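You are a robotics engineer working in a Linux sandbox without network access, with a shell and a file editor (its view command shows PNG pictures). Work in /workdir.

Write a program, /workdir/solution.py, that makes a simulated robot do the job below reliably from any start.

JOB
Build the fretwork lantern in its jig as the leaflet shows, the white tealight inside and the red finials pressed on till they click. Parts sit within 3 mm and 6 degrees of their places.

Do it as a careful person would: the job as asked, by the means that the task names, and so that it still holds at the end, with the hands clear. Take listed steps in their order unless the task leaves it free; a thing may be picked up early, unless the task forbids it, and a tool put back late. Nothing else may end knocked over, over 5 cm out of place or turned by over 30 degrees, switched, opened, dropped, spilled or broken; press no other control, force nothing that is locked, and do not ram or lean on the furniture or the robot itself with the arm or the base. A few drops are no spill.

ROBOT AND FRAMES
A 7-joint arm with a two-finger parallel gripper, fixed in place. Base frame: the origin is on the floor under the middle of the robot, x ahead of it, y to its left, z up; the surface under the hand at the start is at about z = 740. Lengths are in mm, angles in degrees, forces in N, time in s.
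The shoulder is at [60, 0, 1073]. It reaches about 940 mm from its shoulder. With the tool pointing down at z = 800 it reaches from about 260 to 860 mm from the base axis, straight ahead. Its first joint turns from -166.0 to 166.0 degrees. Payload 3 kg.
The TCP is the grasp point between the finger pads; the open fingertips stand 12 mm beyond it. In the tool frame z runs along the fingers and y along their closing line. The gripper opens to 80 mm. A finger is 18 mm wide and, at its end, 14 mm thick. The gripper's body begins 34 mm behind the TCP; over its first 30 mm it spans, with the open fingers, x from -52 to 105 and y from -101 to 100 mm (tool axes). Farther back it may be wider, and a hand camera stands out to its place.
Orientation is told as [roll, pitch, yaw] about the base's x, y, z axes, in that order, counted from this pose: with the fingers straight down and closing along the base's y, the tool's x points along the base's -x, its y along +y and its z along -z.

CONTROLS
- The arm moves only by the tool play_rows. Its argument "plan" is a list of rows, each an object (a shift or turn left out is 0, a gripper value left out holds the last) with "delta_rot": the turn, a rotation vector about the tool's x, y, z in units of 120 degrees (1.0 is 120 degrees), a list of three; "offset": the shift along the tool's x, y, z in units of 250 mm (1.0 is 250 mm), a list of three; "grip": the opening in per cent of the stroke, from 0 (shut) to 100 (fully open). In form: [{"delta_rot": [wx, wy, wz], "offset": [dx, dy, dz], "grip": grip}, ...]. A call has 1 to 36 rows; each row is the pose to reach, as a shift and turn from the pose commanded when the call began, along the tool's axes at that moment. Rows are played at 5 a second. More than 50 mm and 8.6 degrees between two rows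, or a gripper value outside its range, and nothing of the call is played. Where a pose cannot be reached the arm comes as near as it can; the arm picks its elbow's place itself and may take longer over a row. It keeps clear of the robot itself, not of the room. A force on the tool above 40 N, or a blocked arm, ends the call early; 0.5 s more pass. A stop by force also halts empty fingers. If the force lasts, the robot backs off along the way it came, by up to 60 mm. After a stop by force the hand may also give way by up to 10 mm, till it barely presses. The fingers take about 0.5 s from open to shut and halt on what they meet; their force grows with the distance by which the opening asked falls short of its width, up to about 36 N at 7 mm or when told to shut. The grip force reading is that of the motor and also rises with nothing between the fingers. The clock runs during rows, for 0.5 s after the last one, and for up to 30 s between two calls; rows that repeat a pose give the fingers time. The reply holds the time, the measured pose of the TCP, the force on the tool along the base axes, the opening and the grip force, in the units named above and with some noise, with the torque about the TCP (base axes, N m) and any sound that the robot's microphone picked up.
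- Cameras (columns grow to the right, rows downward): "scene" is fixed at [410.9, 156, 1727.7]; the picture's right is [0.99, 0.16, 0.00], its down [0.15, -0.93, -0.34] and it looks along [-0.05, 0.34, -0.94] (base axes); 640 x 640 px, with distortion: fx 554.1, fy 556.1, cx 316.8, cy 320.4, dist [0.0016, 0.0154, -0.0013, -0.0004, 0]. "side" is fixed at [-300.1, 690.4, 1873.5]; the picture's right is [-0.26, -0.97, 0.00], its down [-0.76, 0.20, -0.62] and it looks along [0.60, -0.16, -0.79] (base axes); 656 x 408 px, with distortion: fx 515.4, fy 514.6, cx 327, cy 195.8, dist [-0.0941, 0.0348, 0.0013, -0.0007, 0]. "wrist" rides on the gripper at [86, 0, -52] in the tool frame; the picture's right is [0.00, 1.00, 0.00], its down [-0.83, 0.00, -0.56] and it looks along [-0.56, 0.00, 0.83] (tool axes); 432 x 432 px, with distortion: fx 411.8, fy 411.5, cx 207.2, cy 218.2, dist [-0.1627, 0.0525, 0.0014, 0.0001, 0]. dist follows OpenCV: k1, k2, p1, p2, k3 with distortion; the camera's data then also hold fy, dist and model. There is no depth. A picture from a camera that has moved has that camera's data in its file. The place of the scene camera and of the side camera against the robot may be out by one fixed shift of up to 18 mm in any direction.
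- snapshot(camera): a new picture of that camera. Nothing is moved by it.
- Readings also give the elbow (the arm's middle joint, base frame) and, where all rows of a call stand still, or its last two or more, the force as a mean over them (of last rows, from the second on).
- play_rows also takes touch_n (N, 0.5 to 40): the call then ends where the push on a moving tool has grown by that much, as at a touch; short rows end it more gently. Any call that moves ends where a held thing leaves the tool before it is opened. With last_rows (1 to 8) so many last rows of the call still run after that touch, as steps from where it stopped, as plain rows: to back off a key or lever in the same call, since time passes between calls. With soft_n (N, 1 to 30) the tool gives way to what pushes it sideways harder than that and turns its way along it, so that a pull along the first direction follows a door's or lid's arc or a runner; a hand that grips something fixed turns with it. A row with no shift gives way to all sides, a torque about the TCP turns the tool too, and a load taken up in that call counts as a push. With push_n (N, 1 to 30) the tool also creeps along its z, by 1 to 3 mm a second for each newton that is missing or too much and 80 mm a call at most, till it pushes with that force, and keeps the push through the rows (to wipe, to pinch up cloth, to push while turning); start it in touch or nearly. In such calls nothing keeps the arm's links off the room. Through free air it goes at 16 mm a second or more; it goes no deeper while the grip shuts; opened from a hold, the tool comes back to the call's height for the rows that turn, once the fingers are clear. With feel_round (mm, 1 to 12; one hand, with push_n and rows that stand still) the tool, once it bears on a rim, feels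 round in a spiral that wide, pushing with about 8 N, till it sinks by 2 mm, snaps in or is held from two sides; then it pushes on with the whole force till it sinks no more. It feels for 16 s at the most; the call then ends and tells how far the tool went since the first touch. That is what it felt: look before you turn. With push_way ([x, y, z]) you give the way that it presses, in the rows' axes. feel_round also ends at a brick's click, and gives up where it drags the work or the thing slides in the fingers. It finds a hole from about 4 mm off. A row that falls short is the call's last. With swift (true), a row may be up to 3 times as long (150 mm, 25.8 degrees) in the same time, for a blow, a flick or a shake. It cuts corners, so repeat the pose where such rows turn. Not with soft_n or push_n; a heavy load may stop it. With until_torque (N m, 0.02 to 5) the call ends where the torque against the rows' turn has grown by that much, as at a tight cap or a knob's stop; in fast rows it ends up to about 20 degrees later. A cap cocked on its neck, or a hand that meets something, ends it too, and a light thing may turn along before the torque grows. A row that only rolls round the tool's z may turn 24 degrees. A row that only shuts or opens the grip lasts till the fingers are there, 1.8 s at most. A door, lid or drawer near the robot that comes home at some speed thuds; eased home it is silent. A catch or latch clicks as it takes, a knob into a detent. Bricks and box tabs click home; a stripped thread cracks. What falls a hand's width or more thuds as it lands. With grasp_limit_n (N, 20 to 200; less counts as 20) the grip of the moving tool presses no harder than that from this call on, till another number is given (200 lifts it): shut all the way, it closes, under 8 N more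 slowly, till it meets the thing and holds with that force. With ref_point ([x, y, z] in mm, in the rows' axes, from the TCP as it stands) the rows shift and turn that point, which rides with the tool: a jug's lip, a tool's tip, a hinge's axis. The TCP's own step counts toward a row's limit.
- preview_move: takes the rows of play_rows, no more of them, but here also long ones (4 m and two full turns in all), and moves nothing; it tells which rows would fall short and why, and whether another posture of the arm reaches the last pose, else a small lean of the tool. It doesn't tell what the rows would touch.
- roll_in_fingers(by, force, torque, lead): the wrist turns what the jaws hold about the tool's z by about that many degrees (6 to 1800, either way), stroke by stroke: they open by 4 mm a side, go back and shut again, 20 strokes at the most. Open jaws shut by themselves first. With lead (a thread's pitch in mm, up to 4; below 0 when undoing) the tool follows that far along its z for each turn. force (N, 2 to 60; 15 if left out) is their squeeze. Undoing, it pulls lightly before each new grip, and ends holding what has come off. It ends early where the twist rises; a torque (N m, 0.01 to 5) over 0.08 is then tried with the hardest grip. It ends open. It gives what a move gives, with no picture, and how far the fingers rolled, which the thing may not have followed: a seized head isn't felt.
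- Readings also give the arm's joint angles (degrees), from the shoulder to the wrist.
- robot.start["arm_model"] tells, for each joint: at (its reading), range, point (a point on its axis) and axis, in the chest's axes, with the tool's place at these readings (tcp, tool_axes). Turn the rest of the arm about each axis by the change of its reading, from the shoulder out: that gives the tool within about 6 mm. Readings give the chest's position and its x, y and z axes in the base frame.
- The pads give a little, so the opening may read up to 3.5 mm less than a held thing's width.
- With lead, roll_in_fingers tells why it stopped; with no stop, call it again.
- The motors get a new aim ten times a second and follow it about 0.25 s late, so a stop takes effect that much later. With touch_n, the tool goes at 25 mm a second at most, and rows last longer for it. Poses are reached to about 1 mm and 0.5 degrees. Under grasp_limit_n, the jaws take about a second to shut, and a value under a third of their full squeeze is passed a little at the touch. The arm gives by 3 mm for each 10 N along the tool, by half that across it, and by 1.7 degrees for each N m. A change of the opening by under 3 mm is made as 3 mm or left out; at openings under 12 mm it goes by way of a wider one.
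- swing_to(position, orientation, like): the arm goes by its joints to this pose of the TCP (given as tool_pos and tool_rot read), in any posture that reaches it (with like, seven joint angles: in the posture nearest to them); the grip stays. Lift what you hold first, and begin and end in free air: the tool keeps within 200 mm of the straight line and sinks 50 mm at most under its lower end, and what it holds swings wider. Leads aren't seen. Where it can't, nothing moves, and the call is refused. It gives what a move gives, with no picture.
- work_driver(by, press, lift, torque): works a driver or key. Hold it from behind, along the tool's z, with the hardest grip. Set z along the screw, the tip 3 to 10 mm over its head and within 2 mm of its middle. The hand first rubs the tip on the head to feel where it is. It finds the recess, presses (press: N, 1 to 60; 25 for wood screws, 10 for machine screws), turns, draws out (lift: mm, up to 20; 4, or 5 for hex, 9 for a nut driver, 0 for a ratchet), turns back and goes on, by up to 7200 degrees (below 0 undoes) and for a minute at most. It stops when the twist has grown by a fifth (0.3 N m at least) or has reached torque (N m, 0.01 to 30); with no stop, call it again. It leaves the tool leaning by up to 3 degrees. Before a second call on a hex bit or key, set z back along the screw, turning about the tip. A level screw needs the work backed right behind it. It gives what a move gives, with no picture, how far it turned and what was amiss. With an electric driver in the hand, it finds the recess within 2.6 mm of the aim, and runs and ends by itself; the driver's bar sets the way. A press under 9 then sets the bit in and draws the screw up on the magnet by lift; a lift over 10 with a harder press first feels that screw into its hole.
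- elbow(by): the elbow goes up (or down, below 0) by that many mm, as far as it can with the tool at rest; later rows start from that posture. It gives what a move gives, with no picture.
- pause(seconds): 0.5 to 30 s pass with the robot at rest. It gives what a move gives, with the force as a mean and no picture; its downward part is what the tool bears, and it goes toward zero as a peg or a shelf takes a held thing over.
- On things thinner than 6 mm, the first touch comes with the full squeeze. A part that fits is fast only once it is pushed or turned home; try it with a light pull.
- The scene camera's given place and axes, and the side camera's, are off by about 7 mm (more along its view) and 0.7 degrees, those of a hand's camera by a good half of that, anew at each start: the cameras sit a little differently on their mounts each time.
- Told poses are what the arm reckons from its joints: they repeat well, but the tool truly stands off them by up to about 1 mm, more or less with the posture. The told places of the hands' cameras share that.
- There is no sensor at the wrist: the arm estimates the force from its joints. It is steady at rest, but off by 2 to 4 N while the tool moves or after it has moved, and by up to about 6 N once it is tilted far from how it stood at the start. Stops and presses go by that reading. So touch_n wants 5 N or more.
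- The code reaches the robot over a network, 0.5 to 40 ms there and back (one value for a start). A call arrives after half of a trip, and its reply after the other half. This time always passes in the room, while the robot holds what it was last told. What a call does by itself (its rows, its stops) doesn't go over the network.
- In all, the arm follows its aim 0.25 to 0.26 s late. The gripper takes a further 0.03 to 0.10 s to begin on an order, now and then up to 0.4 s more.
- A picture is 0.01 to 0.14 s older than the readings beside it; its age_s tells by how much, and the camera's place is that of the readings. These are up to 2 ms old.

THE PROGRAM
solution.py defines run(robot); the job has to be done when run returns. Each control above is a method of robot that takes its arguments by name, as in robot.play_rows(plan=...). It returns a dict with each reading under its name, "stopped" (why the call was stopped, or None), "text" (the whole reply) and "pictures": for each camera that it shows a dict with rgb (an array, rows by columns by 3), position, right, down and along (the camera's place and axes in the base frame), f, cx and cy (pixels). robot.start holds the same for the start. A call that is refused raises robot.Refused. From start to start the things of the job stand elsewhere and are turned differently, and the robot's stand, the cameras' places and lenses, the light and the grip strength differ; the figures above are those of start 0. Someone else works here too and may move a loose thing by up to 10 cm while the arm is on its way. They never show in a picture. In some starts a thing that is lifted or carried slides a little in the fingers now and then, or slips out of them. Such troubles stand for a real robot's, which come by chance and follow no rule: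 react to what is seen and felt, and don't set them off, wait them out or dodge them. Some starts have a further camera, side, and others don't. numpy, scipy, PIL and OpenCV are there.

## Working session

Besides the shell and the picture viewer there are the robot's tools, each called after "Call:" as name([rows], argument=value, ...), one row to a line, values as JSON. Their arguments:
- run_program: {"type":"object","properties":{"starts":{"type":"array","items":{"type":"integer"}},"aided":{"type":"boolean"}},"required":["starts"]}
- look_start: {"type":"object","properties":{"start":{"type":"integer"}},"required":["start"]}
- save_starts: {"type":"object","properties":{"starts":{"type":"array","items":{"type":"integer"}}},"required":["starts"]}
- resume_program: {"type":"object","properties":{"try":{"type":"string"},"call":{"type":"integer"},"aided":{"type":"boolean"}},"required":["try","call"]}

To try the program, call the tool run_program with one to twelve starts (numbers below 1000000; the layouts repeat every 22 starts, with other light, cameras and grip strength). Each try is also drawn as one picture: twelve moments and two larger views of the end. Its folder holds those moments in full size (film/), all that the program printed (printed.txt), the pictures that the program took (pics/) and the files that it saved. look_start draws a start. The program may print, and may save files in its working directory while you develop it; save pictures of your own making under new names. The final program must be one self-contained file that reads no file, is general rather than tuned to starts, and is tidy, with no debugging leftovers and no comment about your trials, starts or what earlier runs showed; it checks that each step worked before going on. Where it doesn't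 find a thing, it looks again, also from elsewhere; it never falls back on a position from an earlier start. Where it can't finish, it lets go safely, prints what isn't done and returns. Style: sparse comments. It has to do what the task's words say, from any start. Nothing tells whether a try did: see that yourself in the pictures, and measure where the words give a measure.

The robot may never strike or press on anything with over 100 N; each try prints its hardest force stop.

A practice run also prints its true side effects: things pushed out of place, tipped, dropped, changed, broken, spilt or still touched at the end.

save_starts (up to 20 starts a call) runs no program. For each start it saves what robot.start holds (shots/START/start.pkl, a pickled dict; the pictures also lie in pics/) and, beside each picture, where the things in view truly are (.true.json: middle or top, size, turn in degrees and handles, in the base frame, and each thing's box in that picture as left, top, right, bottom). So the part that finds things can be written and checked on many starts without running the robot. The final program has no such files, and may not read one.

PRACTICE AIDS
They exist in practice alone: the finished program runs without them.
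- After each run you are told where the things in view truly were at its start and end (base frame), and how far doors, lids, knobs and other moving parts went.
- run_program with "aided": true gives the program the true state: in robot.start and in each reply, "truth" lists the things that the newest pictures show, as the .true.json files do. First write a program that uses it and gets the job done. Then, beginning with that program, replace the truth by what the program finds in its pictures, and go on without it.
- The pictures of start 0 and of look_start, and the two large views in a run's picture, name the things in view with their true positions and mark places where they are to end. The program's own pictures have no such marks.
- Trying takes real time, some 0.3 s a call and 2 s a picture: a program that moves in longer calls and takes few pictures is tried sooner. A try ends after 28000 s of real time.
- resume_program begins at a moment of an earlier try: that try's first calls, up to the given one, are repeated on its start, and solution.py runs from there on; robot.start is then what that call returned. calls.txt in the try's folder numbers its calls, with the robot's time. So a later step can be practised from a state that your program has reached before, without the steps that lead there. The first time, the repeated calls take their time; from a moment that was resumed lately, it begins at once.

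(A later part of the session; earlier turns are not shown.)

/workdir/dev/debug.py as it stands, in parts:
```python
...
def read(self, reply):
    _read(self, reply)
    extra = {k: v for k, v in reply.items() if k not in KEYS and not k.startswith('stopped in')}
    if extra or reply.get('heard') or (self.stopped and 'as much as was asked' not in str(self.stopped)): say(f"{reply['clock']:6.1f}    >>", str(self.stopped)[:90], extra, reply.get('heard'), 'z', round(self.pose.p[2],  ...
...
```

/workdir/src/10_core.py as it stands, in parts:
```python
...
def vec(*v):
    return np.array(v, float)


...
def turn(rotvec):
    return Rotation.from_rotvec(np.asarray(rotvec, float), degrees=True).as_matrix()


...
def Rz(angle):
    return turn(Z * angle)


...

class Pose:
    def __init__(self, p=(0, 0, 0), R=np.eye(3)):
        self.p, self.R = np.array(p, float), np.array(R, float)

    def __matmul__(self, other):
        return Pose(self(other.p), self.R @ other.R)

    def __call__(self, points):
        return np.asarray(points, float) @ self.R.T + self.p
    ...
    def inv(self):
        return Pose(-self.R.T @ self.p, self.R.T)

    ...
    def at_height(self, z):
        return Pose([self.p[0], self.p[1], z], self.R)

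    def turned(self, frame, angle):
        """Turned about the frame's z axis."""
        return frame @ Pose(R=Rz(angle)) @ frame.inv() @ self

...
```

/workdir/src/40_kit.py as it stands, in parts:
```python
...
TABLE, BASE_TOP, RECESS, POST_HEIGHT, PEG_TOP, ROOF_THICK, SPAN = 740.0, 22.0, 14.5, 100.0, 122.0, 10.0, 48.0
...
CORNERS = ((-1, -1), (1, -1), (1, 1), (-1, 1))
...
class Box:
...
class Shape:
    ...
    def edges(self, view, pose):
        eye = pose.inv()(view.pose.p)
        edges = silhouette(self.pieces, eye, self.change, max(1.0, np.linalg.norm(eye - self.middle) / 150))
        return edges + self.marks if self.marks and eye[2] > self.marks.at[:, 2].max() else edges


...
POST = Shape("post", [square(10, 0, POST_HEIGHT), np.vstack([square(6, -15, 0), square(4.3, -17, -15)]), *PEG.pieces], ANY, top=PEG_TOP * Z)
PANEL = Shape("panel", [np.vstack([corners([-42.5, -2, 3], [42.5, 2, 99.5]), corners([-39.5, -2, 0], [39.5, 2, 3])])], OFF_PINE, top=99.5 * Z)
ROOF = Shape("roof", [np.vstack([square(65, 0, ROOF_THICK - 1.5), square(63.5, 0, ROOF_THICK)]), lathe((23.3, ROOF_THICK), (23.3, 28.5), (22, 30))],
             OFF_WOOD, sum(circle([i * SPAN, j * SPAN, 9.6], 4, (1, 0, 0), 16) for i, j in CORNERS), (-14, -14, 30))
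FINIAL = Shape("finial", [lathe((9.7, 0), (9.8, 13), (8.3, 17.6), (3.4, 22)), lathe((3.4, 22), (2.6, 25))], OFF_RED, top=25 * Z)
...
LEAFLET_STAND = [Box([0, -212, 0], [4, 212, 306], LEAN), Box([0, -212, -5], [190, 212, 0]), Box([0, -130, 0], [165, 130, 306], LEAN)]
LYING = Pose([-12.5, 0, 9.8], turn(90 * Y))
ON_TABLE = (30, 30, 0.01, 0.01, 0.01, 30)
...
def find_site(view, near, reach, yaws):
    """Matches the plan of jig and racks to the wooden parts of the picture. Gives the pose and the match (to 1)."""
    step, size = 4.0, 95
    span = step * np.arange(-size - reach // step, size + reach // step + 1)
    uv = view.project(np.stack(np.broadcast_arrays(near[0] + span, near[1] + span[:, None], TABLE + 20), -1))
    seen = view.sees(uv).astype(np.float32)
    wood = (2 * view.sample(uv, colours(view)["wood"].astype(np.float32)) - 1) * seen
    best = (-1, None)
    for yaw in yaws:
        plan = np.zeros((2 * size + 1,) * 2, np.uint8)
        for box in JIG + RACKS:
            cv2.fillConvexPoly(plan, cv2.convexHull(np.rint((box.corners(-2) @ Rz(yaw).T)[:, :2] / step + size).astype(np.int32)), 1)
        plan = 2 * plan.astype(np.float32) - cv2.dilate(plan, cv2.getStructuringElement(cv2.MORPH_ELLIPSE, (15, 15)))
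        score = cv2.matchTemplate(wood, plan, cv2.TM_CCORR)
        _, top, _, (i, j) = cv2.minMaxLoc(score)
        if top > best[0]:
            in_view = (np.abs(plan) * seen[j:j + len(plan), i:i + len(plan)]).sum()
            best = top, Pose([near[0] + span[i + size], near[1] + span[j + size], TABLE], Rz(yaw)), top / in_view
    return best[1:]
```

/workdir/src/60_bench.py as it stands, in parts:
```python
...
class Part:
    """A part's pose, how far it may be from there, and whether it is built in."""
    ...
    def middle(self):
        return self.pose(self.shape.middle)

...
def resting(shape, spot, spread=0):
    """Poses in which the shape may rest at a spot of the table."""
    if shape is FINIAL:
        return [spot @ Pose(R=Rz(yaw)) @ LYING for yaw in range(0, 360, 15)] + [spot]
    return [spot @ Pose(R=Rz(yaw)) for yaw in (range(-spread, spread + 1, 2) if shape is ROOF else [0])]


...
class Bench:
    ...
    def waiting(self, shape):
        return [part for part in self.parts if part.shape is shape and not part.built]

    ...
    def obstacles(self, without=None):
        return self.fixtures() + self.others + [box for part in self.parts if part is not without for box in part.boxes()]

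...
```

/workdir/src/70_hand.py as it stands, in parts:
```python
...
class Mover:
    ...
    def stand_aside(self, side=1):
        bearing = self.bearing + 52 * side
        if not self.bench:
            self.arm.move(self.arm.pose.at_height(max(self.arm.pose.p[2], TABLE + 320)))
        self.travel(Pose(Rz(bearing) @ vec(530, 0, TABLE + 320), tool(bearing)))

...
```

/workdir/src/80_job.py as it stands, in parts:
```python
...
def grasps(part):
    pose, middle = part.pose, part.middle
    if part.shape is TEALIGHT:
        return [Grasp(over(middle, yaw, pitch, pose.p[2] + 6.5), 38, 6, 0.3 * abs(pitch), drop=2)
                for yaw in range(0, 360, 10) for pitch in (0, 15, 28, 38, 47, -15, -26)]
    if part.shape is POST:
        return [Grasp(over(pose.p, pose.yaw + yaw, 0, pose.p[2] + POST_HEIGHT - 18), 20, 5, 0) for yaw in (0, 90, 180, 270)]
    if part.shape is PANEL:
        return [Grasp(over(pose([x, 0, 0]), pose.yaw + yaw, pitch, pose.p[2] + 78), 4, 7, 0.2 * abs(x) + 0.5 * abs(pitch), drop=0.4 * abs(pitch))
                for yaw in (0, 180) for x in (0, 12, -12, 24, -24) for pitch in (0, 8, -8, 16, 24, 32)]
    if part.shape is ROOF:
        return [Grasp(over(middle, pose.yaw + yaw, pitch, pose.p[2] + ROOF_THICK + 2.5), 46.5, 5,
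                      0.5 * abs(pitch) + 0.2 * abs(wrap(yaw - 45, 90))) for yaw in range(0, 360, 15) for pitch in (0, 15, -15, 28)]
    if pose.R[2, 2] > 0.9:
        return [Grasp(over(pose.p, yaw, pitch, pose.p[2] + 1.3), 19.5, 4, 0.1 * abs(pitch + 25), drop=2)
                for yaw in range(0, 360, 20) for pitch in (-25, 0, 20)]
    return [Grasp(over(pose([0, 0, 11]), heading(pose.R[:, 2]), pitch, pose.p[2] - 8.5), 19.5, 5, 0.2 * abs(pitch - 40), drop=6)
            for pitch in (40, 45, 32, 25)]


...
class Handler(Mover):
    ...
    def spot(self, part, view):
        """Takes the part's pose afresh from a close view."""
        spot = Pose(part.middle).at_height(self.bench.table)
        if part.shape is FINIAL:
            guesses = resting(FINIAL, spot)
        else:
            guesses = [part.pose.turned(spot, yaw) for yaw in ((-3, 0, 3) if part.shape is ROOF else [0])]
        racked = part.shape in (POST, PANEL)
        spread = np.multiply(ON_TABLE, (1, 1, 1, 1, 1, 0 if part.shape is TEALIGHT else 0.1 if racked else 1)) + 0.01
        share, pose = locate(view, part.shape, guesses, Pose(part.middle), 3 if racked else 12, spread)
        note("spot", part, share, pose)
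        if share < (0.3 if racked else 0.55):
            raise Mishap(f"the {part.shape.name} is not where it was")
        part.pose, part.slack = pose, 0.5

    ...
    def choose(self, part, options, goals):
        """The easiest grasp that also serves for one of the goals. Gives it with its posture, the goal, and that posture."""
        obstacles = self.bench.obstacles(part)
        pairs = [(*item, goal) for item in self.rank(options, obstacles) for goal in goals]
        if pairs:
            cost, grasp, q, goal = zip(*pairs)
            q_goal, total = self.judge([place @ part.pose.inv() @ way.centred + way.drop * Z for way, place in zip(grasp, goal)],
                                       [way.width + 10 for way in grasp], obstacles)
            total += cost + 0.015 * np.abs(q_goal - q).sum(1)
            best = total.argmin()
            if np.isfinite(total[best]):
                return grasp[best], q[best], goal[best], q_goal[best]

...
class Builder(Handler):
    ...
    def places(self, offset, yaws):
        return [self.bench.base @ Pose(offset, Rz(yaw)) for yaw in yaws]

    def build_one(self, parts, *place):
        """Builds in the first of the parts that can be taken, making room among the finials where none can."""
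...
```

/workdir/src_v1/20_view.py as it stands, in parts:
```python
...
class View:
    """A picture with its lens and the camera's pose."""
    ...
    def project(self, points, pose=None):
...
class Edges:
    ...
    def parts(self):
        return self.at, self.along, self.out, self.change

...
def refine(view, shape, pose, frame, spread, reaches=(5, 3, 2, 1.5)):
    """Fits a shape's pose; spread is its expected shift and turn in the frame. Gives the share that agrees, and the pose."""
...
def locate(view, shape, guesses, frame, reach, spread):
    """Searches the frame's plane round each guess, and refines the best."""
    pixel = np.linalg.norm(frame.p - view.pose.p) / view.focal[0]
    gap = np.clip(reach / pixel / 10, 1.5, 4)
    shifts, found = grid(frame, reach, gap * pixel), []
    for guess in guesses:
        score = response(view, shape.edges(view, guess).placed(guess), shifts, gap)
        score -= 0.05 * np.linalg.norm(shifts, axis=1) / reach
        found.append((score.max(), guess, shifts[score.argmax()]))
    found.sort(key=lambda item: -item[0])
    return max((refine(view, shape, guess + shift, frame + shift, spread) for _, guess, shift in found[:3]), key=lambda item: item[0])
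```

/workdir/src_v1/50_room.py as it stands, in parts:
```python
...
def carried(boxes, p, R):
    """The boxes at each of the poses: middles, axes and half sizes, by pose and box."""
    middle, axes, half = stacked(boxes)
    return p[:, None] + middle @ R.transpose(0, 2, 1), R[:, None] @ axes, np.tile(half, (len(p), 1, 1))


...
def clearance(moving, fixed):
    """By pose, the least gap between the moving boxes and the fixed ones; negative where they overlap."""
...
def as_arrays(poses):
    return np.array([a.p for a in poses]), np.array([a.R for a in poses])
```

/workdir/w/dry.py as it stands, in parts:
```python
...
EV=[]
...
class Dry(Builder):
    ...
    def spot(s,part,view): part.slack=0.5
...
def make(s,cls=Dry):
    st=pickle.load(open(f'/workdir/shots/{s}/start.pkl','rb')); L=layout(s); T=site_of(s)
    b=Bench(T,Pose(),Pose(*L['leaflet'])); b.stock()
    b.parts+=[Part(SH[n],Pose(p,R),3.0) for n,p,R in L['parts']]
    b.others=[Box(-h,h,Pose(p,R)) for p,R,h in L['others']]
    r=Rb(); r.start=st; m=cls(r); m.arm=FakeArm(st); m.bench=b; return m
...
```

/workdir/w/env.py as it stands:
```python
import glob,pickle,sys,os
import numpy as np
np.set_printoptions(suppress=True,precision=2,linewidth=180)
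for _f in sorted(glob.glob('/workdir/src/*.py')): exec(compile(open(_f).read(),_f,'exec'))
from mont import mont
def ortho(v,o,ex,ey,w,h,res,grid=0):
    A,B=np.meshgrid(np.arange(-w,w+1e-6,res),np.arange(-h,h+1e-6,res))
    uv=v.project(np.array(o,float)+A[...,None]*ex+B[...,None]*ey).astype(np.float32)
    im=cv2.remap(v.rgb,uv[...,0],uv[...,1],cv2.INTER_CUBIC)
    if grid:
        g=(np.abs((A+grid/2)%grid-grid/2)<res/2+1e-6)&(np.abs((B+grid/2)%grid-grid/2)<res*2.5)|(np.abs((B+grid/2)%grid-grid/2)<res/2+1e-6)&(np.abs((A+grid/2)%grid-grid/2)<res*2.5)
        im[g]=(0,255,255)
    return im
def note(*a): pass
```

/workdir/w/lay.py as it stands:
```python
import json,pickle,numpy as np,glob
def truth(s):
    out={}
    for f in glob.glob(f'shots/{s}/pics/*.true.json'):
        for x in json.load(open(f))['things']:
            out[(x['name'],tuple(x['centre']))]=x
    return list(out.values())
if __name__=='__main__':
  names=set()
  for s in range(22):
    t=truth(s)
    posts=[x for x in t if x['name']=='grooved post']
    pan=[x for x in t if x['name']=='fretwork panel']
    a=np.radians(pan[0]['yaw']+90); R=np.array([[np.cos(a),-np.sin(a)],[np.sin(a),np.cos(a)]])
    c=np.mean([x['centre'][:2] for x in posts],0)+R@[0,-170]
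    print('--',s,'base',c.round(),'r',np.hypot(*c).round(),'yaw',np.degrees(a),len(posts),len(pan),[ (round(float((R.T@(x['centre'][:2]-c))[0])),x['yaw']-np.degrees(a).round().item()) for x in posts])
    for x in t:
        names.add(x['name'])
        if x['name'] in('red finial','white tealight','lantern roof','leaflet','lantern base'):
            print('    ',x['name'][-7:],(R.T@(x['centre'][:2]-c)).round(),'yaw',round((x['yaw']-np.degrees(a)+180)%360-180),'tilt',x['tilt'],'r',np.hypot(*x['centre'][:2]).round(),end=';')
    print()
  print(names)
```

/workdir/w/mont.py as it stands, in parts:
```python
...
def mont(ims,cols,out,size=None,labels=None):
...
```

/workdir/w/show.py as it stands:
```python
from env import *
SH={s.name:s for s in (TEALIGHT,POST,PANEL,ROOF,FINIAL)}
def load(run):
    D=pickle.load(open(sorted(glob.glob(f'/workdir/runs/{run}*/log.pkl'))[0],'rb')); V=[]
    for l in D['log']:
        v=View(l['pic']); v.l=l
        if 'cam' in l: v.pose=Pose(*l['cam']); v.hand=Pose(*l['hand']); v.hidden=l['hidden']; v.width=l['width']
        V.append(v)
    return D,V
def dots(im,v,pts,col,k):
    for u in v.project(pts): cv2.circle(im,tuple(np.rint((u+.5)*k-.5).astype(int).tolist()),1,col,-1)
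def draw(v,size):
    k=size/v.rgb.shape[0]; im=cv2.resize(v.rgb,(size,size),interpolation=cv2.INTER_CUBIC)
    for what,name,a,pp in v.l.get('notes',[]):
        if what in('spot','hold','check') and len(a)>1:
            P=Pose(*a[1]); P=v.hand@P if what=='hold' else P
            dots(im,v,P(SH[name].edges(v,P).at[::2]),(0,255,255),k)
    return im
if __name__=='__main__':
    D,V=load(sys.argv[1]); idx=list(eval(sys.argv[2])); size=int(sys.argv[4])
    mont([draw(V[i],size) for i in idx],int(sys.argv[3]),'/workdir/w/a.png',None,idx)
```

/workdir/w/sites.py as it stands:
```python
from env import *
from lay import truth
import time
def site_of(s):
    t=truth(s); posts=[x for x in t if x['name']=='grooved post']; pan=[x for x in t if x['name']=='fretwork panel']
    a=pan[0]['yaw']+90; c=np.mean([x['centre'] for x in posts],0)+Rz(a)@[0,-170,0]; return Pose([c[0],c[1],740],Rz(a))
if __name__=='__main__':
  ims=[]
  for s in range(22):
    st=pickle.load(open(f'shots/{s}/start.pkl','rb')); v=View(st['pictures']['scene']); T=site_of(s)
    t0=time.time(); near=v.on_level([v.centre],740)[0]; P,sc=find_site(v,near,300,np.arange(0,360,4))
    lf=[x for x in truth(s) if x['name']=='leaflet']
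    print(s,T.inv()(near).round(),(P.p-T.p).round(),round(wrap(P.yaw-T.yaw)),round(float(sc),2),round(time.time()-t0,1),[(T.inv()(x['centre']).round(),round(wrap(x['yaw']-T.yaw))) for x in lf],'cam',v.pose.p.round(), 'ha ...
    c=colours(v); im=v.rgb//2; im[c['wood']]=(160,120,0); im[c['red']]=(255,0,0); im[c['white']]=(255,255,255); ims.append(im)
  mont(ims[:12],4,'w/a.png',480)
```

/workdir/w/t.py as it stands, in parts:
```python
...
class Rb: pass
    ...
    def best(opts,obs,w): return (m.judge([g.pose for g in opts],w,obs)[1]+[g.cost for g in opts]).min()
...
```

```bash
cd /workdir && grep -h TRIAL runs/016_*/notes.txt | cut -c7- | awk '{print $1,$2,$3,$4,$5,"y",$7,"w",$9,"|",$11,$12,$13,"|",$15,$16,$17,$19}' | sort -k11,11n -k12,12n | column -t | awk '{ if ($11!=90 || $12!=90 || $13!=90) print; else n++ } END {print n" clean"}'; grep -h TRIAL runs/016_*/notes.txt | awk '{print $2,$4}' | sort | uniq -c | tr '\n' ';'; grep -h MISHAP runs/016_*/notes.txt | head
```

```text
 clean
     13 11 fast;     11 11 limit;     10 11 steps;      5 7 fast;      5 7 limit;      4 7 steps;      5 9 fast;      5 9 limit;      3 9 steps;MISHAP the finial is not where it was
MISHAP the finial is not where it wasbash: column: command not found
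```

```bash
cd /workdir && grep -h TRIAL runs/016_*/notes.txt | awk '{k=$12" "$13" "$14; if (k=="90 90 90") n++; else print} END {print n" clean"}' | cut -c7-
```

```text
11 32 steps -1.5 9.3 y 1.4 w 18.5 tilts 90 88 90 z 750.0 750.0 750.0 ax -2
11 32 limit 0.0 8.5 y -0.3 w 18.4 tilts 90 89 90 z 750.0 750.0 750.0 ax 147
7 40 limit -1.5 8.5 y 1.0 w 18.7 tilts 90 87 90 z 750.0 750.0 750.0 ax 74
9 32 limit -0.7 8.5 y 1.7 w 19.4 tilts 90 91 90 z 750.0 750.0 750.0 ax 179
9 32 limit 0.7 8.5 y -1.4 w 18.7 tilts 90 89 90 z 750.0 750.0 750.0 ax 75
7 40 fast 0.7 9.3 y -0.7 w 0.0 tilts 90 88 90 z 750.0 750.0 750.0 ax 22
11 32 fast 1.5 8.5 y -0.8 w 18.7 tilts 90 91 90 z 750.0 752.0 750.0 ax 167
7 32 limit 1.5 9.3 y -0.8 w 18.5 tilts 90 89 90 z 750.0 750.0 750.0 ax -53
7 45 limit -1.5 8.5 y 2.3 w 18.7 tilts 90 89 90 z 750.0 752.0 750.0 ax -53
an
```

```bash
cd /workdir && sed -n '92,108p;147,154p;178,184p;193,199p' runs/015_start13/notes.txt | cut -c1-170; echo; grep -n -B1 -A3 "grip finial" runs/015_start2/notes.txt | cut -c1-170 | head -40
```

```text
 402.6 #79 check roof 0.58 [-0.12 -0.01 -1.37]
 414.4 #81 spot finial 0.62 moved [-3.63  1.83  0.  ] 1.6 site [-204.79 -109.33    9.8 ] ('true', array([-1.26, -2.3 , -0.76]))
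 421.8 #81 grip finial 18.4 F 27.1 [-1.9  1.5  0.3] err [-0.21  0.07 -0.63 -0.13  0.05  0.08] rot [   0.   40. -134.] q [-19.  23.   0. 147. 103.  37.  15.]
 421.8 #82 look finial w 18.4 [-6.4  0.6  4.5] 106
 423.0 #83 look finial w 18.4 [-5.6  0.7  4.3] 106
 424.1 #83 REFUSED  [-18.   -1.5  -0.2 156.8  82.9  35.8  40.3] [  -8.43    9.14    1.46  135.33   90.83   36.96 -130.66] z 874.7 F [-1.4  1.8  0.4] 
 433.1 #84 look finial w 18.4 [-5.  -0.3  3.9] 16
 433.1 #85 slip  0.6666666666666666 29.41025103485192 29.41025103485192 [29.41 20.79 18.17 37.66 37.56] z 929.7 F [-4.3  1.7 -0.4] 
 433.1 #85 MISHAP  the finial sits askew in the fingers z 929.7 F [-4.3  1.7 -0.4] 
 433.1 #86 look finial w 18.4 [-5.  -0.3  3.9] 16
 433.1 #86 let go finial z 929.7 F [-4.3  1.7 -0.4] 
 433.1 #86 REFUSED  [ -11.8    9.1    4.9  135.4   90.9   36.1 -130.7] [-18.11  -1.68  -0.24 156.72  82.45  35.99  40.62] z 929.7 F [-4.3  1.7 -0.4] 
 466.3 #89 spot finial 0.64 moved [ 0.64  0.36 -0.  ] 0.3 site [-204.15 -108.97    9.8 ] ('true', array([-0.85, -1.7 , -0.76]))
 472.1 #89 grip finial 18.4 F 27.1 [-1.9  2.3  0.8] err [ 0.41 -0.33 -0.24 -0.06  0.25  0.  ] rot [   0.   40. -134.] q [-19.  23.   0. 147. 103.  37.  15.]
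 472.1 #90 look finial w 18.4 [-5.7  0.2  2.6] 107
 473.3 #91 look finial w 18.4 [-5.2  0.2  2.5] 107
 474.5 #91 REFUSED  [-17.8  -1.7  -0.3 156.8  83.3  35.8  40.4] [  -8.46    9.21    1.47  135.33   90.91   36.97 -130.78] z 876.5 F [-1.4  0.9 -0.7] 
 638.6 #118 REFUSED  [ -11.7    9.3    4.9  135.3   91.    36.3 -130.8] [-17.19  -1.63  -0.22 156.72  84.47  35.01  40.72] z 929.6 F [-4.   2.1  0.5] 
 671.5 #121 spot finial 0.86 moved [ 1.58  2.24 -0.  ] 0.3 site [-201.36 -105.3     9.8 ] ('true', array([-0.53, -1.49,  0.24]))
 678.0 #121 grip finial 18.4 F 26.6 [-2.3  2.1  1.7] err [-0.45 -0.22  0.13 -0.15 -0.15 -0.12] rot [   0.   40. -134.] q [-11.  23.  -6. 147. 106.  38.  16.]
 678.0 #122 look finial w 18.4 [-4.   0.9  3. ] 90
 679.2 #123 look finial w 18.4 [-4.6  0.3  2.7] 90
 680.3 #123 REFUSED  [-10.   -1.3  -6.8 156.6  85.3  34.2  40.1] [  -8.37    9.22    1.47  135.25   90.89   36.92 -130.67] z 874.0 F [-3.1  2.5 -0.5] 
 689.1 #124 look finial w 18.4 [-3.4 -0.2  2.9] 1
 689.1 #125 slip  0.0 50.15201959274924 50.15201959274924 [50.15 18.13 17.99 26.68 21.04] z 929.2 F [-3.4  2.  -0.5] 
 794.7 #141 look finial w 24.8 [ 3.  -0.1  3.9] 90
 811.8 #142 spot finial 0.90 moved [-2.43 -1.7  -0.  ] 1.1 site [-168.59 -130.53    9.8 ] ('true', array([-0.38, -0.06,  0.24]))
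 819.1 #142 grip finial 18.4 F 26.7 [-1.4  0.5  0.3] err [-0.08 -0.27  0.31  0.25  0.18  0.06] rot [ -0.  45. 134.] q [  -7.   25.    2.  145. -131.   38.  -11.]
 819.1 #143 look finial w 18.4 [-4.9 -0.1  3.3] 90
 820.3 #144 look finial w 18.4 [-4.8  0.1  3.4] 90
 827.8 #145 look finial w 18.4 [-3.9  0.   3.4] 1
 827.8 #146 slip  0.6666666666666666 62.209860886623254 62.209860886623254 [62.21 22.33 23.49 23.64 18.41] z 929.6 F [-2.3  0.3  2.6] 
 861.1 #151 look finial w 18.8 [-2.5  0.7  3.9] 90
 874.4 #152 spot finial 0.95 moved [-1.16  0.66 -0.  ] 0.4 site [-141.16 -251.83    9.8 ] ('true', array([0.51, 0.13, 0.24]))
 880.1 #152 grip finial 18.4 F 26.2 [-2.1 -0.7  2.9] err [0.45 0.05 0.13 0.1  0.26 0.32] rot [-0. 40. 90.] q [-10.  31.  -6. 130. -82.  35. -30.]
 880.1 #153 look finial w 18.4 [-3.9  0.5  3.8] 90
 881.3 #154 look finial w 18.4 [-4.4 -0.2  3.2] 90
 889.7 #155 look finial w 18.4 [-4.3 -0.4  3.5] 1
 889.7 #156 slip  0.3333333333333333 49.19363229004749 49.19363229004749 [49.19 14.11 16.12 27.62 21.4 ] z 929.9 F [-2.8  3.   1.6] 

17- 110.0 #22 spot finial 0.81 moved [ 1.47  0.43 -0.  ] 3.5 site [-96.18  82.19   9.8 ] ('true', array([-2.18, -0.88,  0.25]))
18: 116.2 #22 grip finial 19.1 F 19.6 [-0.1 -1.8  2.2] err [ 0.15 -0.18  0.67  0.14  0.4   0.15] rot [ -0. -12.  34.] q [-13.  30.  11. 138.  25.   3. -63.]
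19- 116.2 #23 look finial w 19.1 [5.  0.7 3.2] 90
20- 117.3 #24 look finial w 19.1 [4.7 0.2 3. ] 90
21- 132.1 #25 spot post 0.88 moved [-0.15  0.1   0.  ] 0.1 site [ 83.71 170.09  22.  ] ('true', array([-0.19,  0.06,  3.04]))
--
93- 402.1 #81 spot finial 0.90 moved [-1.54  1.24 -0.  ] 0.2 site [-167.7    50.08    9.8 ] ('true', array([-0.98, -1.16,  0.25]))
94: 408.5 #81 grip finial 18.7 F 20.1 [ 1.2 -2.2  1.7] err [-0.01  0.04 -0.16 -0.23 -0.33 -0.32] rot [   0.   40. -135.] q [-15.  25.   0. 142. 105.  34.  19.]
95- 408.5 #82 look finial w 18.7 [-4.6 -0.7  4.4] 90
96- 409.6 #83 look finial w 18.7 [-5.7 -0.3  4.6] 90
97- 410.9 #83 REFUSED  [-14.2  -1.8   0.4 153.   82.1  33.   47.5] [ -23.68   12.15    2.06  131.29   89.6    36.59 -128.93] z 897.8 F [ 1.3 -2.1 -0.6] 
--
105- 447.4 #88 spot finial 0.91 moved [1.08 2.09 0.  ] 2.1 site [ -85.04 -336.05    9.8 ] ('true', array([-0.82,  1.43,  0.25]))
106: 453.4 #88 grip finial 19.4 F 20.2 [ 1.2 -1.7  2.4] err [ 0.46 -0.28 -0.69  0.21  0.21  0.  ] rot [ -0.  32. 165.] q [ -74.   55.   26.  108.  -45.   -3. -182.]
107- 453.4 #89 look finial w 19.4 [-4.5  0.1  5.4] 90
108- 454.5 #90 look finial w 19.4 [-5.1 -0.7  4.3] 90
109- 460.6 #91 look finial w 19.4 [-4.5  0.1  5.2] 0
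--
116- 486.0 #95 spot finial 0.99 moved [ 0.79  2.27 -0.  ] 2.1 site [  84.96 -263.28    9.8 ] ('true', array([0.52, 1.15, 0.25]))
117: 492.2 #95 grip finial 19.1 F 19.9 [-0.2 -0.7  3. ] err [-0.4   0.09  0.07  0.08  0.21 -0.13] rot [ -0. -12.  35.] q [-31.  69.   3.  57.  10.  49. -72.]
118- 492.2 #96 look finial w 19.1 [-1.6  0.6  5.3] 90
119- 493.4 #97 look finial w 19.1 [-1.4  0.3  5.3] 90
120- 508.9 #98 spot finial 0.89 moved [ 2.97 -0.8   0.  ] 0.8 site [-137.03 -253.3     9.8 ] ('true', array([-0.31,  1.47,  0.25]))
121: 514.8 #98 grip finial 18.7 F 20.8 [-2.1 -1.2  0.9] err [ 0.32  0.08  0.07 -0.27 -0.01  0.13] rot [ 0. 45. 91.] q [-24.  38.  -8. 118. -93.  33. -34.]
122- 514.8 #99 look finial w 18.7 [-5.   0.2  2.5] 90
123- 516.0 #100 look finial w 18.7 [-5.1  0.1  3. ] 90
124- 523.4 #101 look finial w 18.7 [-5.5  0.   2.6] 0
--
131- 549.1 #105 spot finial 0.82 moved [ 0.71  3.48 -0.  ] 6.2 site [  90.93 -317.77    9.8 ] ('true', array([-1.53,  0.42,  0.25]))
132: 555.8 #105 grip finial 19.1 F 20.1 [-0.1 -1.5  1.3] err [-0.32 -0.18  0.77  0.06  0.11  0.19] rot [  0. -12.   8.] q [-35.  73.   3.  51.   7.  48. -46.]
133- 555.8 #106 look finial w 19.1 [ 4.6 -0.2  2.3] 90
134- 557.0 #107 look finial w 19.1 [4.5 0.6 3.3] 90
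135- 571.1 #108 spot finial 0.63 moved [-2.34 -0.21  0.  ] 2.4 site [-133.5  -231.37    9.8 ] ('true', array([-1.55, -1.38,  0.24]))
136: 577.0 #108 grip finial 18.9 F 19.8 [ 2.1 -1.6  1.3] err [ 0.27 -0.1   0.33  0.31 -0.12  0.11] rot [  -0.   40. -133.] q [-49.  41.   5. 111.  56.  47.  41.]
137- 577.0 #109 look finial w 18.9 [-5.2 -0.1  2.4] 106
138- 578.1 #110 look finial w 18.9 [-5.4  0.   2.4] 106
139- 586.5 #111 look finial w 18.9 [-4.8 -0.3  2.7] 17
--
150- 628.0 #118 spot finial 0.66 moved [ 2.53 -2.23  0.  ] 3.7 site [-130.97 -233.6     9.8 ] ('true', array([-1.56, -0.65, -0.76]))
151: 633.7 #118 grip finial 18.7 F 20.0 [ 2.2 -1.9  2.3] err [-0.65 -0.07  0.22  0.06 -0.02 -0.07] rot [   0.   40. -136.] q [-49.  41.   4. 112.  59.  45.  41.]
```

```bash
cd /workdir && cat > w/t2.py <<'EOF'
from show import *
ims=[];lab=[]
for run,idx in (('015_start13',(81,89,121,142)),('015_start2',(108,118,81,98))):
    D,V=load(run)
    for i in idx:
        v=V[i]; n=[x for x in v.l['notes'] if x[0]=='spot'][0]; P=Pose(*n[2][1]); c=P(FINIAL.middle)
        t=min([x for x in v.l['truth'] if 'finial' in x['name']],key=lambda x:np.linalg.norm(x['centre']-c))
        print(run,i,{k:t[k] for k in t if k in('centre','size','tilt','yaw')},round(n[2][0],2))
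        u=np.rint(v.project(c)).astype(int); k=4
        im=cv2.resize(v.rgb,None,fx=k,fy=k,interpolation=cv2.INTER_CUBIC); dots(im,v,P(FINIAL.edges(v,P).at[::2]),(0,255,255),k)
        ims.append(im[(u[1]-40)*k:(u[1]+40)*k,(u[0]-40)*k:(u[0]+40)*k]); lab.append(i)
mont(ims,4,'w/a.png',None,lab)
EOF
python3 w/t2.py
```

```text
015_start13 81 {'centre': [451.0, -79.0, 749.0], 'size': [20.0, 20.0, 25.0], 'yaw': -178.0, 'tilt': 106} 0.62
015_start13 89 {'centre': [452.0, -78.0, 749.0], 'size': [20.0, 20.0, 25.0], 'yaw': -177.0, 'tilt': 106} 0.64
015_start13 121 {'centre': [455.0, -74.0, 750.0], 'size': [20.0, 20.0, 25.0], 'yaw': 136.0, 'tilt': 90} 0.86
015_start13 142 {'centre': [488.0, -82.0, 750.0], 'size': [20.0, 20.0, 25.0], 'yaw': -136.0, 'tilt': 90} 0.9
015_start2 108 {'centre': [523.0, -351.0, 750.0], 'size': [20.0, 20.0, 25.0], 'yaw': 158.0, 'tilt': 107} 0.63
015_start2 118 {'centre': [525.0, -352.0, 749.0], 'size': [20.0, 20.0, 25.0], 'yaw': -180.0, 'tilt': 106} 0.66
015_start2 81 {'centre': [489.0, -69.0, 750.0], 'size': [20.0, 20.0, 25.0], 'yaw': 135.0, 'tilt': 90} 0.9
015_start2 98 {'centre': [528.0, -351.0, 750.0], 'size': [20.0, 20.0, 25.0], 'yaw': 1.0, 'tilt': 90} 0.89
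```

View /workdir/w/a.png

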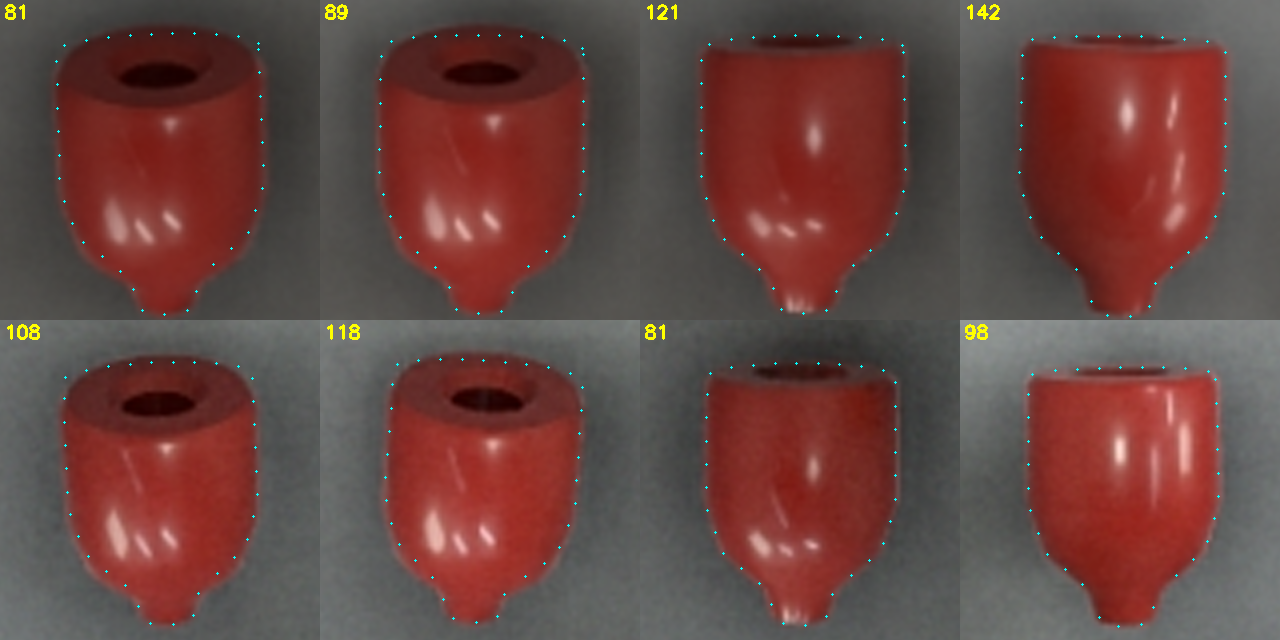

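```bash
cd /workdir && python3 - <<'EOF'
def sub(f,a,b):
    s=open(f).read(); assert a in s,(f,a); open(f,'w').write(s.replace(a,b))
sub('src/40_kit.py',"LYING = Pose([-12.5, 0, 9.8], turn(90 * Y))","LYING, ON_SHOULDER = Pose([-12.5, 0, 9.8], turn(90 * Y)), Pose([-12, 0, 13.1], turn(106.5 * Y))")
sub('src/80_job.py','''        if part.shape is FINIAL:
            guesses = resting(FINIAL, spot)
        else:
            guesses = [part.pose.turned(spot, yaw) for yaw in ((-3, 0, 3) if part.shape is ROOF else [0])]
''','''        if part.shape is FINIAL:
            kinds = [resting(FINIAL, spot), [spot @ Pose(R=Rz(yaw)) @ ON_SHOULDER for yaw in range(0, 360, 15)]]
        else:
            kinds = [[part.pose.turned(spot, yaw) for yaw in ((-3, 0, 3) if part.shape is ROOF else [0])]]
''')
sub('src/80_job.py','''        share, pose = locate(view, part.shape, guesses, Pose(part.middle), 3 if racked else 12, spread)
''','''        share, pose = best(locate(view, part.shape, guesses, Pose(part.middle), 3 if racked else 12, spread) for guesses in kinds)
''')
sub('src/80_job.py',"pitch, pose.p[2] - 8.5), 19.5","pitch, middle[2] - 8.5), 19.5")
sub('src/20_view.py',"    return max((refine(view, shape, guess + shift, frame + shift, spread) for _, guess, shift in found[:3]), key=lambda item: item[0])","    return best(refine(view, shape, guess + shift, frame + shift, spread) for _, guess, shift in found[:3])")
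sub('src/10_core.py',"class Pose:",'''def best(scored):
    return max(scored, key=lambda item: item[0])


class Pose:''')
sub('src/80_job.py',"best = total.argmin()\n            if np.isfinite(total[best]):\n                return grasp[best], q[best], goal[best], q_goal[best]","i = total.argmin()\n            if np.isfinite(total[i]):\n                return grasp[i], q[i], goal[i], q_goal[i]")
sub('src/40_kit.py',"    best = (-1, None)","    found = (-1, None)")
sub('src/40_kit.py',"if top > best[0]","if top > found[0]")
sub('src/40_kit.py',"            best = top,","            found = top,")
sub('src/40_kit.py',"return best[1:]","return found[1:]")
EOF
cat > w/t3.py <<'EOF'
from show import *
for run in sorted(glob.glob('runs/015_*')):
    D,V=load(run[5:]+'/../'+run[5:]) if 0 else load(run[5:]+'') ; 
    D=pickle.load(open(run+'/log.pkl','rb')); out=[]
    for i,l in enumerate(D['log']):
        for n in l.get('notes',[]):
            if n[0]=='spot' and n[1]=='finial' and n[2][0]>0.5:
                v=View(l['pic']); v.pose=Pose(*l['cam']); v.hidden=l['hidden']
                c=Pose(*n[3])(FINIAL.middle); spot=Pose(c).at_height(D['site'][0][2])
                t=min([x for x in l['truth'] if 'finial' in x['name']],key=lambda x:np.linalg.norm(x['centre']-c))
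                a=locate(v,FINIAL,resting(FINIAL,spot),Pose(c),12,ON_TABLE)[0]; b=locate(v,FINIAL,[spot @ Pose(R=Rz(yaw)) @ ON_SHOULDER for yaw in range(0, 360, 15)],Pose(c),12,ON_TABLE)[0]
                out.append(f"{t['tilt']}:{a*100:.0f}/{b*100:.0f}"+('!' if (b>a)!=(t['tilt']>98) else ''))
    print(run[-7:],' '.join(out),flush=True)
EOF
python3 w/t3.py
```

```text
start10 90:99/71 90:89/72 90:92/66 90:87/74 90:90/68 90:91/74 90:89/67 90:100/72 90:87/70
start11 90:89/67 90:100/74 90:92/73 90:97/82 90:91/68 90:99/95 90:97/69
start13 90:100/72 106:63/100 106:64/100 106:64/100 106:63/100 106:63/100 90:85/67 90:99/71 90:95/73 90:96/77 90:90/67 90:99/76 90:95/66
start15 90:100/73 90:100/71 90:97/65 90:97/71
start16 90:79/67 90:89/66 90:99/70 90:99/76 90:99/77 90:89/69 90:99/66 90:97/70
start17 90:92/93! 90:96/93 90:97/73 90:94/69 90:97/61 90:93/64 90:93/82 90:97/77 90:100/75
start19 90:96/93 90:92/69 90:97/76
_start2 90:83/67 90:90/73 90:91/73 90:97/79 90:89/69 90:81/71 107:65/100 106:66/100
_start6 90:86/71 90:100/74 90:100/76 90:93/70 90:93/67 90:94/68 90:89/74 90:94/70
_start7 90:100/93 90:99/72 90:97/70 90:99/80 90:96/69 90:99/82 90:94/72
_start8 90:100/78 90:100/89 90:93/70 90:100/76 90:93/72 90:85/73 90:91/68
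_start9 90:99/94
```

```bash
cd /workdir && cat > w/far.py <<'EOF'
from dry import *
def built(m):
    b=m.bench; fin=b.waiting(FINIAL); P=[]
    for k,(i,j) in enumerate(CORNERS):
        P+=[Part(POST,b.base@Pose([i*SPAN,j*SPAN,BASE_TOP]),.5),Part(PANEL,b.base@Pose(Rz(90*k)@vec(SPAN,0,BASE_TOP),Rz(90*k+90)),.5)]
    P+=[Part(ROOF,b.base@Pose([0,0,BASE_TOP+POST_HEIGHT]),.5)]
    for p in P: p.built=True
    b.parts=P; return fin
if __name__=='__main__':
  out=[]
  for s in eval(sys.argv[1]):
    rng=np.random.default_rng(s); m0=make(s); fin=built(m0)
    for f in fin:
      n=0
      while n<4:
        d=Rz(rng.uniform(0,360))@X*rng.uniform(50,100); spot=Pose(f.middle+d).at_height(740)
        if clearance(carried([Box([-12,-12,2],[12,12,20])],*as_arrays([spot])),m0.bench.obstacles())[0]<8: continue
        n+=1; m=make(s); built(m); part=Part(FINIAL,spot@Pose(R=Rz(rng.uniform(0,360)))@LYING,3); m.bench.parts.append(part); m.stand_aside(); EV.clear(); P0=part.pose
        try: m.build_one([part], m.places([SPAN, SPAN, BASE_TOP + POST_HEIGHT + ROOF_THICK], range(0, 360, 15)), 12); ok=1
        except Trouble as e: ok=0
        out.append((s,P0.p,P0.R,ok))
        if not ok or 'UNREACH' in EV: print(s,ok,m.bench.site.inv()(spot.p)[:2].round(),'dist',round(np.linalg.norm(spot.p+10*Z-[60,0,1073])),'leaf',m.bench.leaflet.p[:2].round(),round(m.bench.leaflet.yaw),EV,flush=True)
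  print(len(out),sum(o[3] for o in out)); pickle.dump(out,open(f'w/cache/far{out[0][0]}.pkl','wb'))
EOF
(python3 w/far.py "range(0,11)" > /tmp/d1.txt 2>&1 & python3 w/far.py "range(11,22)" > /tmp/d2.txt 2>&1; wait); cat /tmp/d1.txt /tmp/d2.txt | cut -c1-160
```

```text
0 0 [ 56. 103.] dist 818 leaf [173.  27.] 5 ['[9:(56,102) NO]']
0 0 [121. -26.] dist 858 leaf [173.  27.] 5 ['[9:(121,-27) NO]']
0 0 [ 213. -212.] dist 951 leaf [173.  27.] 5 ['[9:(214,-211) NO]']
0 0 [ 203. -323.] dist 963 leaf [173.  27.] 5 ['[9:(204,-324) NO]']
2 0 [ 127. -388.] dist 943 leaf [181. 115.] -1 ['[9:(129,-389) NO]']
3 0 [-86. -70.] dist 611 leaf [168.  33.] 5 ['[9:(-87,-71) NO]']
4 0 [116.  46.] dist 853 leaf [148.  78.] 1 ['[9:(117,44) NO]']
4 0 [117.  21.] dist 853 leaf [148.  78.] 1 ['[9:(118,22) NO]']
5 0 [143.  76.] dist 863 leaf [169.  58.] -6 ['[9:(143,77) NO]']
5 0 [126.  54.] dist 847 leaf [169.  58.] -6 ['[9:(127,52) NO]']
5 0 [131.  41.] dist 850 leaf [169.  58.] -6 ['[9:(132,41) NO]']
5 0 [ 259. -274.] dist 1010 leaf [169.  58.] -6 ['[9:(258,-273) NO]']
5 0 [ 222. -200.] dist 958 leaf [169.  58.] -6 ['[9:(221,-199) NO]']
5 0 [ 236. -287.] dist 994 leaf [169.  58.] -6 ['[9:(238,-288) NO]']
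7 0 [118. -18.] dist 796 leaf [180.   0.] 0 ['[9:(117,-17) NO]']
7 0 [153.  61.] dist 824 leaf [180.   0.] 0 ['[9:(153,60) NO]']
7 0 [122.  57.] dist 796 leaf [180.   0.] 0 ['[9:(124,58) NO]']
8 0 [-118. -157.] dist 596 leaf [187.  54.] 0 []
9 0 [120. -18.] dist 798 leaf [186. -33.] -1 ['[9:(120,-17) NO]']
9 0 [140. -12.] dist 815 leaf [186. -33.] -1 ['[9:(139,-12) NO]']
9 0 [ 93. -70.] dist 780 leaf [186. -33.] -1 ['[9:(94,-69) NO]']
10 0 [155.  46.] dist 826 leaf [183. -20.] -1 ['[9:(155,44) NO]']
10 0 [111.  38.] dist 786 leaf [183. -20.] -1 ['[9:(110,37) NO]']
176 153
12 0 [105. -27.] dist 781 leaf [164.  52.] 4 ['[9:(106,-26) NO]']
12 0 [ 288. -301.] dist 999 leaf [164.  52.] 4 ['[9:(287,-303) NO]']
12 0 [ 326. -297.] dist 1032 leaf [164.  52.] 4 ['[9:(328,-297) NO]']
12 0 [ 262. -348.] dist 992 leaf [164.  52.] 4 ['[9:(260,-348) NO]']
12 0 [ 317. -219.] dist 1003 leaf [164.  52.] 4 ['[9:(318,-219) NO]']
13 0 [ 309. -257.] dist 994 leaf [178.  50.] -5 ['[9:(308,-256) NO]']
14 0 [ 291. -136.] dist 963 leaf [169. 135.] -2 ['[9:(292,-136) NO]']
14 0 [ 287. -173.] dist 966 leaf [169. 135.] -2 ['[9:(288,-174) NO]']
14 0 [ 267. -166.] dist 946 leaf [169. 135.] -2 ['[9:(265,-166) NO]']
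14 0 [ 235. -329.] dist 962 leaf [169. 135.] -2 ['[9:(234,-329) NO]']
14 0 [ 188. -466.] dist 979 leaf [169. 135.] -2 ['[9:(186,-466) NO]']
15 0 [210. 248.] dist 909 leaf [179.  -0.] 0 ['[9:(212,248) NO]']
16 0 [109. -60.] dist 784 leaf [191.  -4.] -1 ['[9:(110,-61) NO]']
16 0 [135. -50.] dist 808 leaf [191.  -4.] -1 ['[9:(134,-48) NO]']
17 0 [144.  14.] dist 818 leaf [179.  -2.] 1 ['[9:(146,14) NO]']
17 0 [127.  27.] dist 803 leaf [179.  -2.] 1 ['[9:(126,26) NO]']
17 0 [-72. -92.] dist 626 leaf [179.  -2.] 1 ['[9:(-71,-93) NO]']
18 0 [ 187. -390.] dist 966 leaf [188. -17.] 0 ['[9:(187,-388) NO]']
19 0 [139.  -7.] dist 877 leaf [184.  32.] 0 ['[9:(139,-8) NO]']
19 0 [ 140. -110.] dist 875 leaf [184.  32.] 0 ['[9:(142,-109) NO]']
19 0 [ 142. -104.] dist 877 leaf [184.  32.] 0 ['[9:(144,-105) NO]']
19 0 [145.  51.] dist 889 leaf [184.  32.] 0 ['[9:(144,53) NO]']
19 0 [124.  46.] dist 869 leaf [184.  32.] 0 ['[9:(122,47) NO]']
19 0 [121.  10.] dist 861 leaf [184.  32.] 0 ['[9:(121,12) NO]']
20 0 [118. -45.] dist 857 leaf [161.  37.] 7 ['[9:(119,-46) NO]']
20 0 [140. -35.] dist 876 leaf [161.  37.] 7 ['[9:(139,-37) NO]']
21 0 [   9. -281.] dist 807 leaf [161.  82.] -3 ['[9:(8,-280) c0]', '[9:(-141,-239) c0]', '[9:(-141,-239) c0]', '[9:(-141,-239) c0]']
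21 0 [ -39. -157.] dist 715 leaf [161.  82.] -3 ['[9:(-40,-158) c4]', '[9:(-140,-242) c0]', '[9:(-140,-242) c0]', '[9:(-140,-242) c0]']
21 0 [-111. -253.] dist 702 leaf [161.  82.] -3 ['[9:(-112,-254) c0]', '[9:(-140,-242) c0]', '[9:(-140,-242) c0]', '[9:(-140,-242) c0]']
21 0 [ -39. -293.] dist 776 leaf [161.  82.] -3 ['[9:(-39,-292) c0]', '[9:(-140,-238) c0]', '[9:(-140,-238) c0]', '[9:(-140,-238) c0]']
21 0 [-121. -142.] dist 645 leaf [161.  82.] -3 ['[9:(-122,-141) c2]', '[9:(-141,-199) c0]', '[9:(-141,-199) c0]', '[9:(-141,-199) c0]']
21 0 [-138. -237.] dist 674 leaf [161.  82.] -3 ['[9:(-138,-238) c0]', '[9:(-140,-242) c0]', '[9:(-140,-242) c0]', '[9:(-140,-242) c0]']
21 0 [-107. -150.] dist 659 leaf [161.  82.] -3 ['[9:(-105,-150) c0]', '[9:(-139,-199) c0]', '[9:(-139,-199) c0]', '[9:(-139,-199) c0]']
21 0 [-152. -253.] dist 673 leaf [161.  82.] -3 ['[9:(-153,-254) c0]', '[9:(-211,-241) c0]', '[9:(-211,-241) c0]', '[9:(-211,-241) c0]']
21 0 [  31. -292.] dist 829 leaf [161.  82.] -3 ['[9:(30,-291) c0]', '[9:(-141,-239) c0]', '[9:(-141,-239) c0]', '[9:(-141,-239) c0]']
21 0 [  50. -259.] dist 829 leaf [161.  82.] -3 ['[9:(51,-260) c0]', '[9:(-140,-242) c0]', '[9:(-140,-242) c0]', '[9:(-140,-242) c0]']
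21 0 [ 130. -402.] dist 962 leaf [161.  82.] -3 ['[9:(131,-400) NO]']
21 0 [  26. -344.] dist 851 leaf [161.  82.] -3 ['[9:(27,-345) c2]', '[9:(-140,-242) c0]', '[9:(-140,-242) c0]', '[9:(-140,-242) c0]']
21 0 [  10. -347.] dist 841 leaf [161.  82.] -3 ['[9:(9,-348) c0]', '[9:(-141,-239) c0]', '[9:(-141,-239) c0]', '[9:(-141,-239) c0]']
21 0 [ -90. -340.] dist 764 leaf [161.  82.] -3 ['[9:(-91,-341) c0]', '[9:(-211,-241) c0]', '[9:(-211,-241) c0]', '[9:(-211,-241) c0]']
21 0 [  21. -379.] dist 866 leaf [161.  82.] -3 ['[9:(20,-380) c7]', '[9:(-140,-242) c0]', '[9:(-140,-242) c0]', '[9:(-140,-242) c0]']
21 0 [ -16. -327.] dist 811 leaf [161.  82.] -3 ['[9:(-17,-327) c0]', '[9:(-141,-239) c0]', '[9:(-141,-239) c0]', '[9:(-141,-239) c0]']
176 134
```

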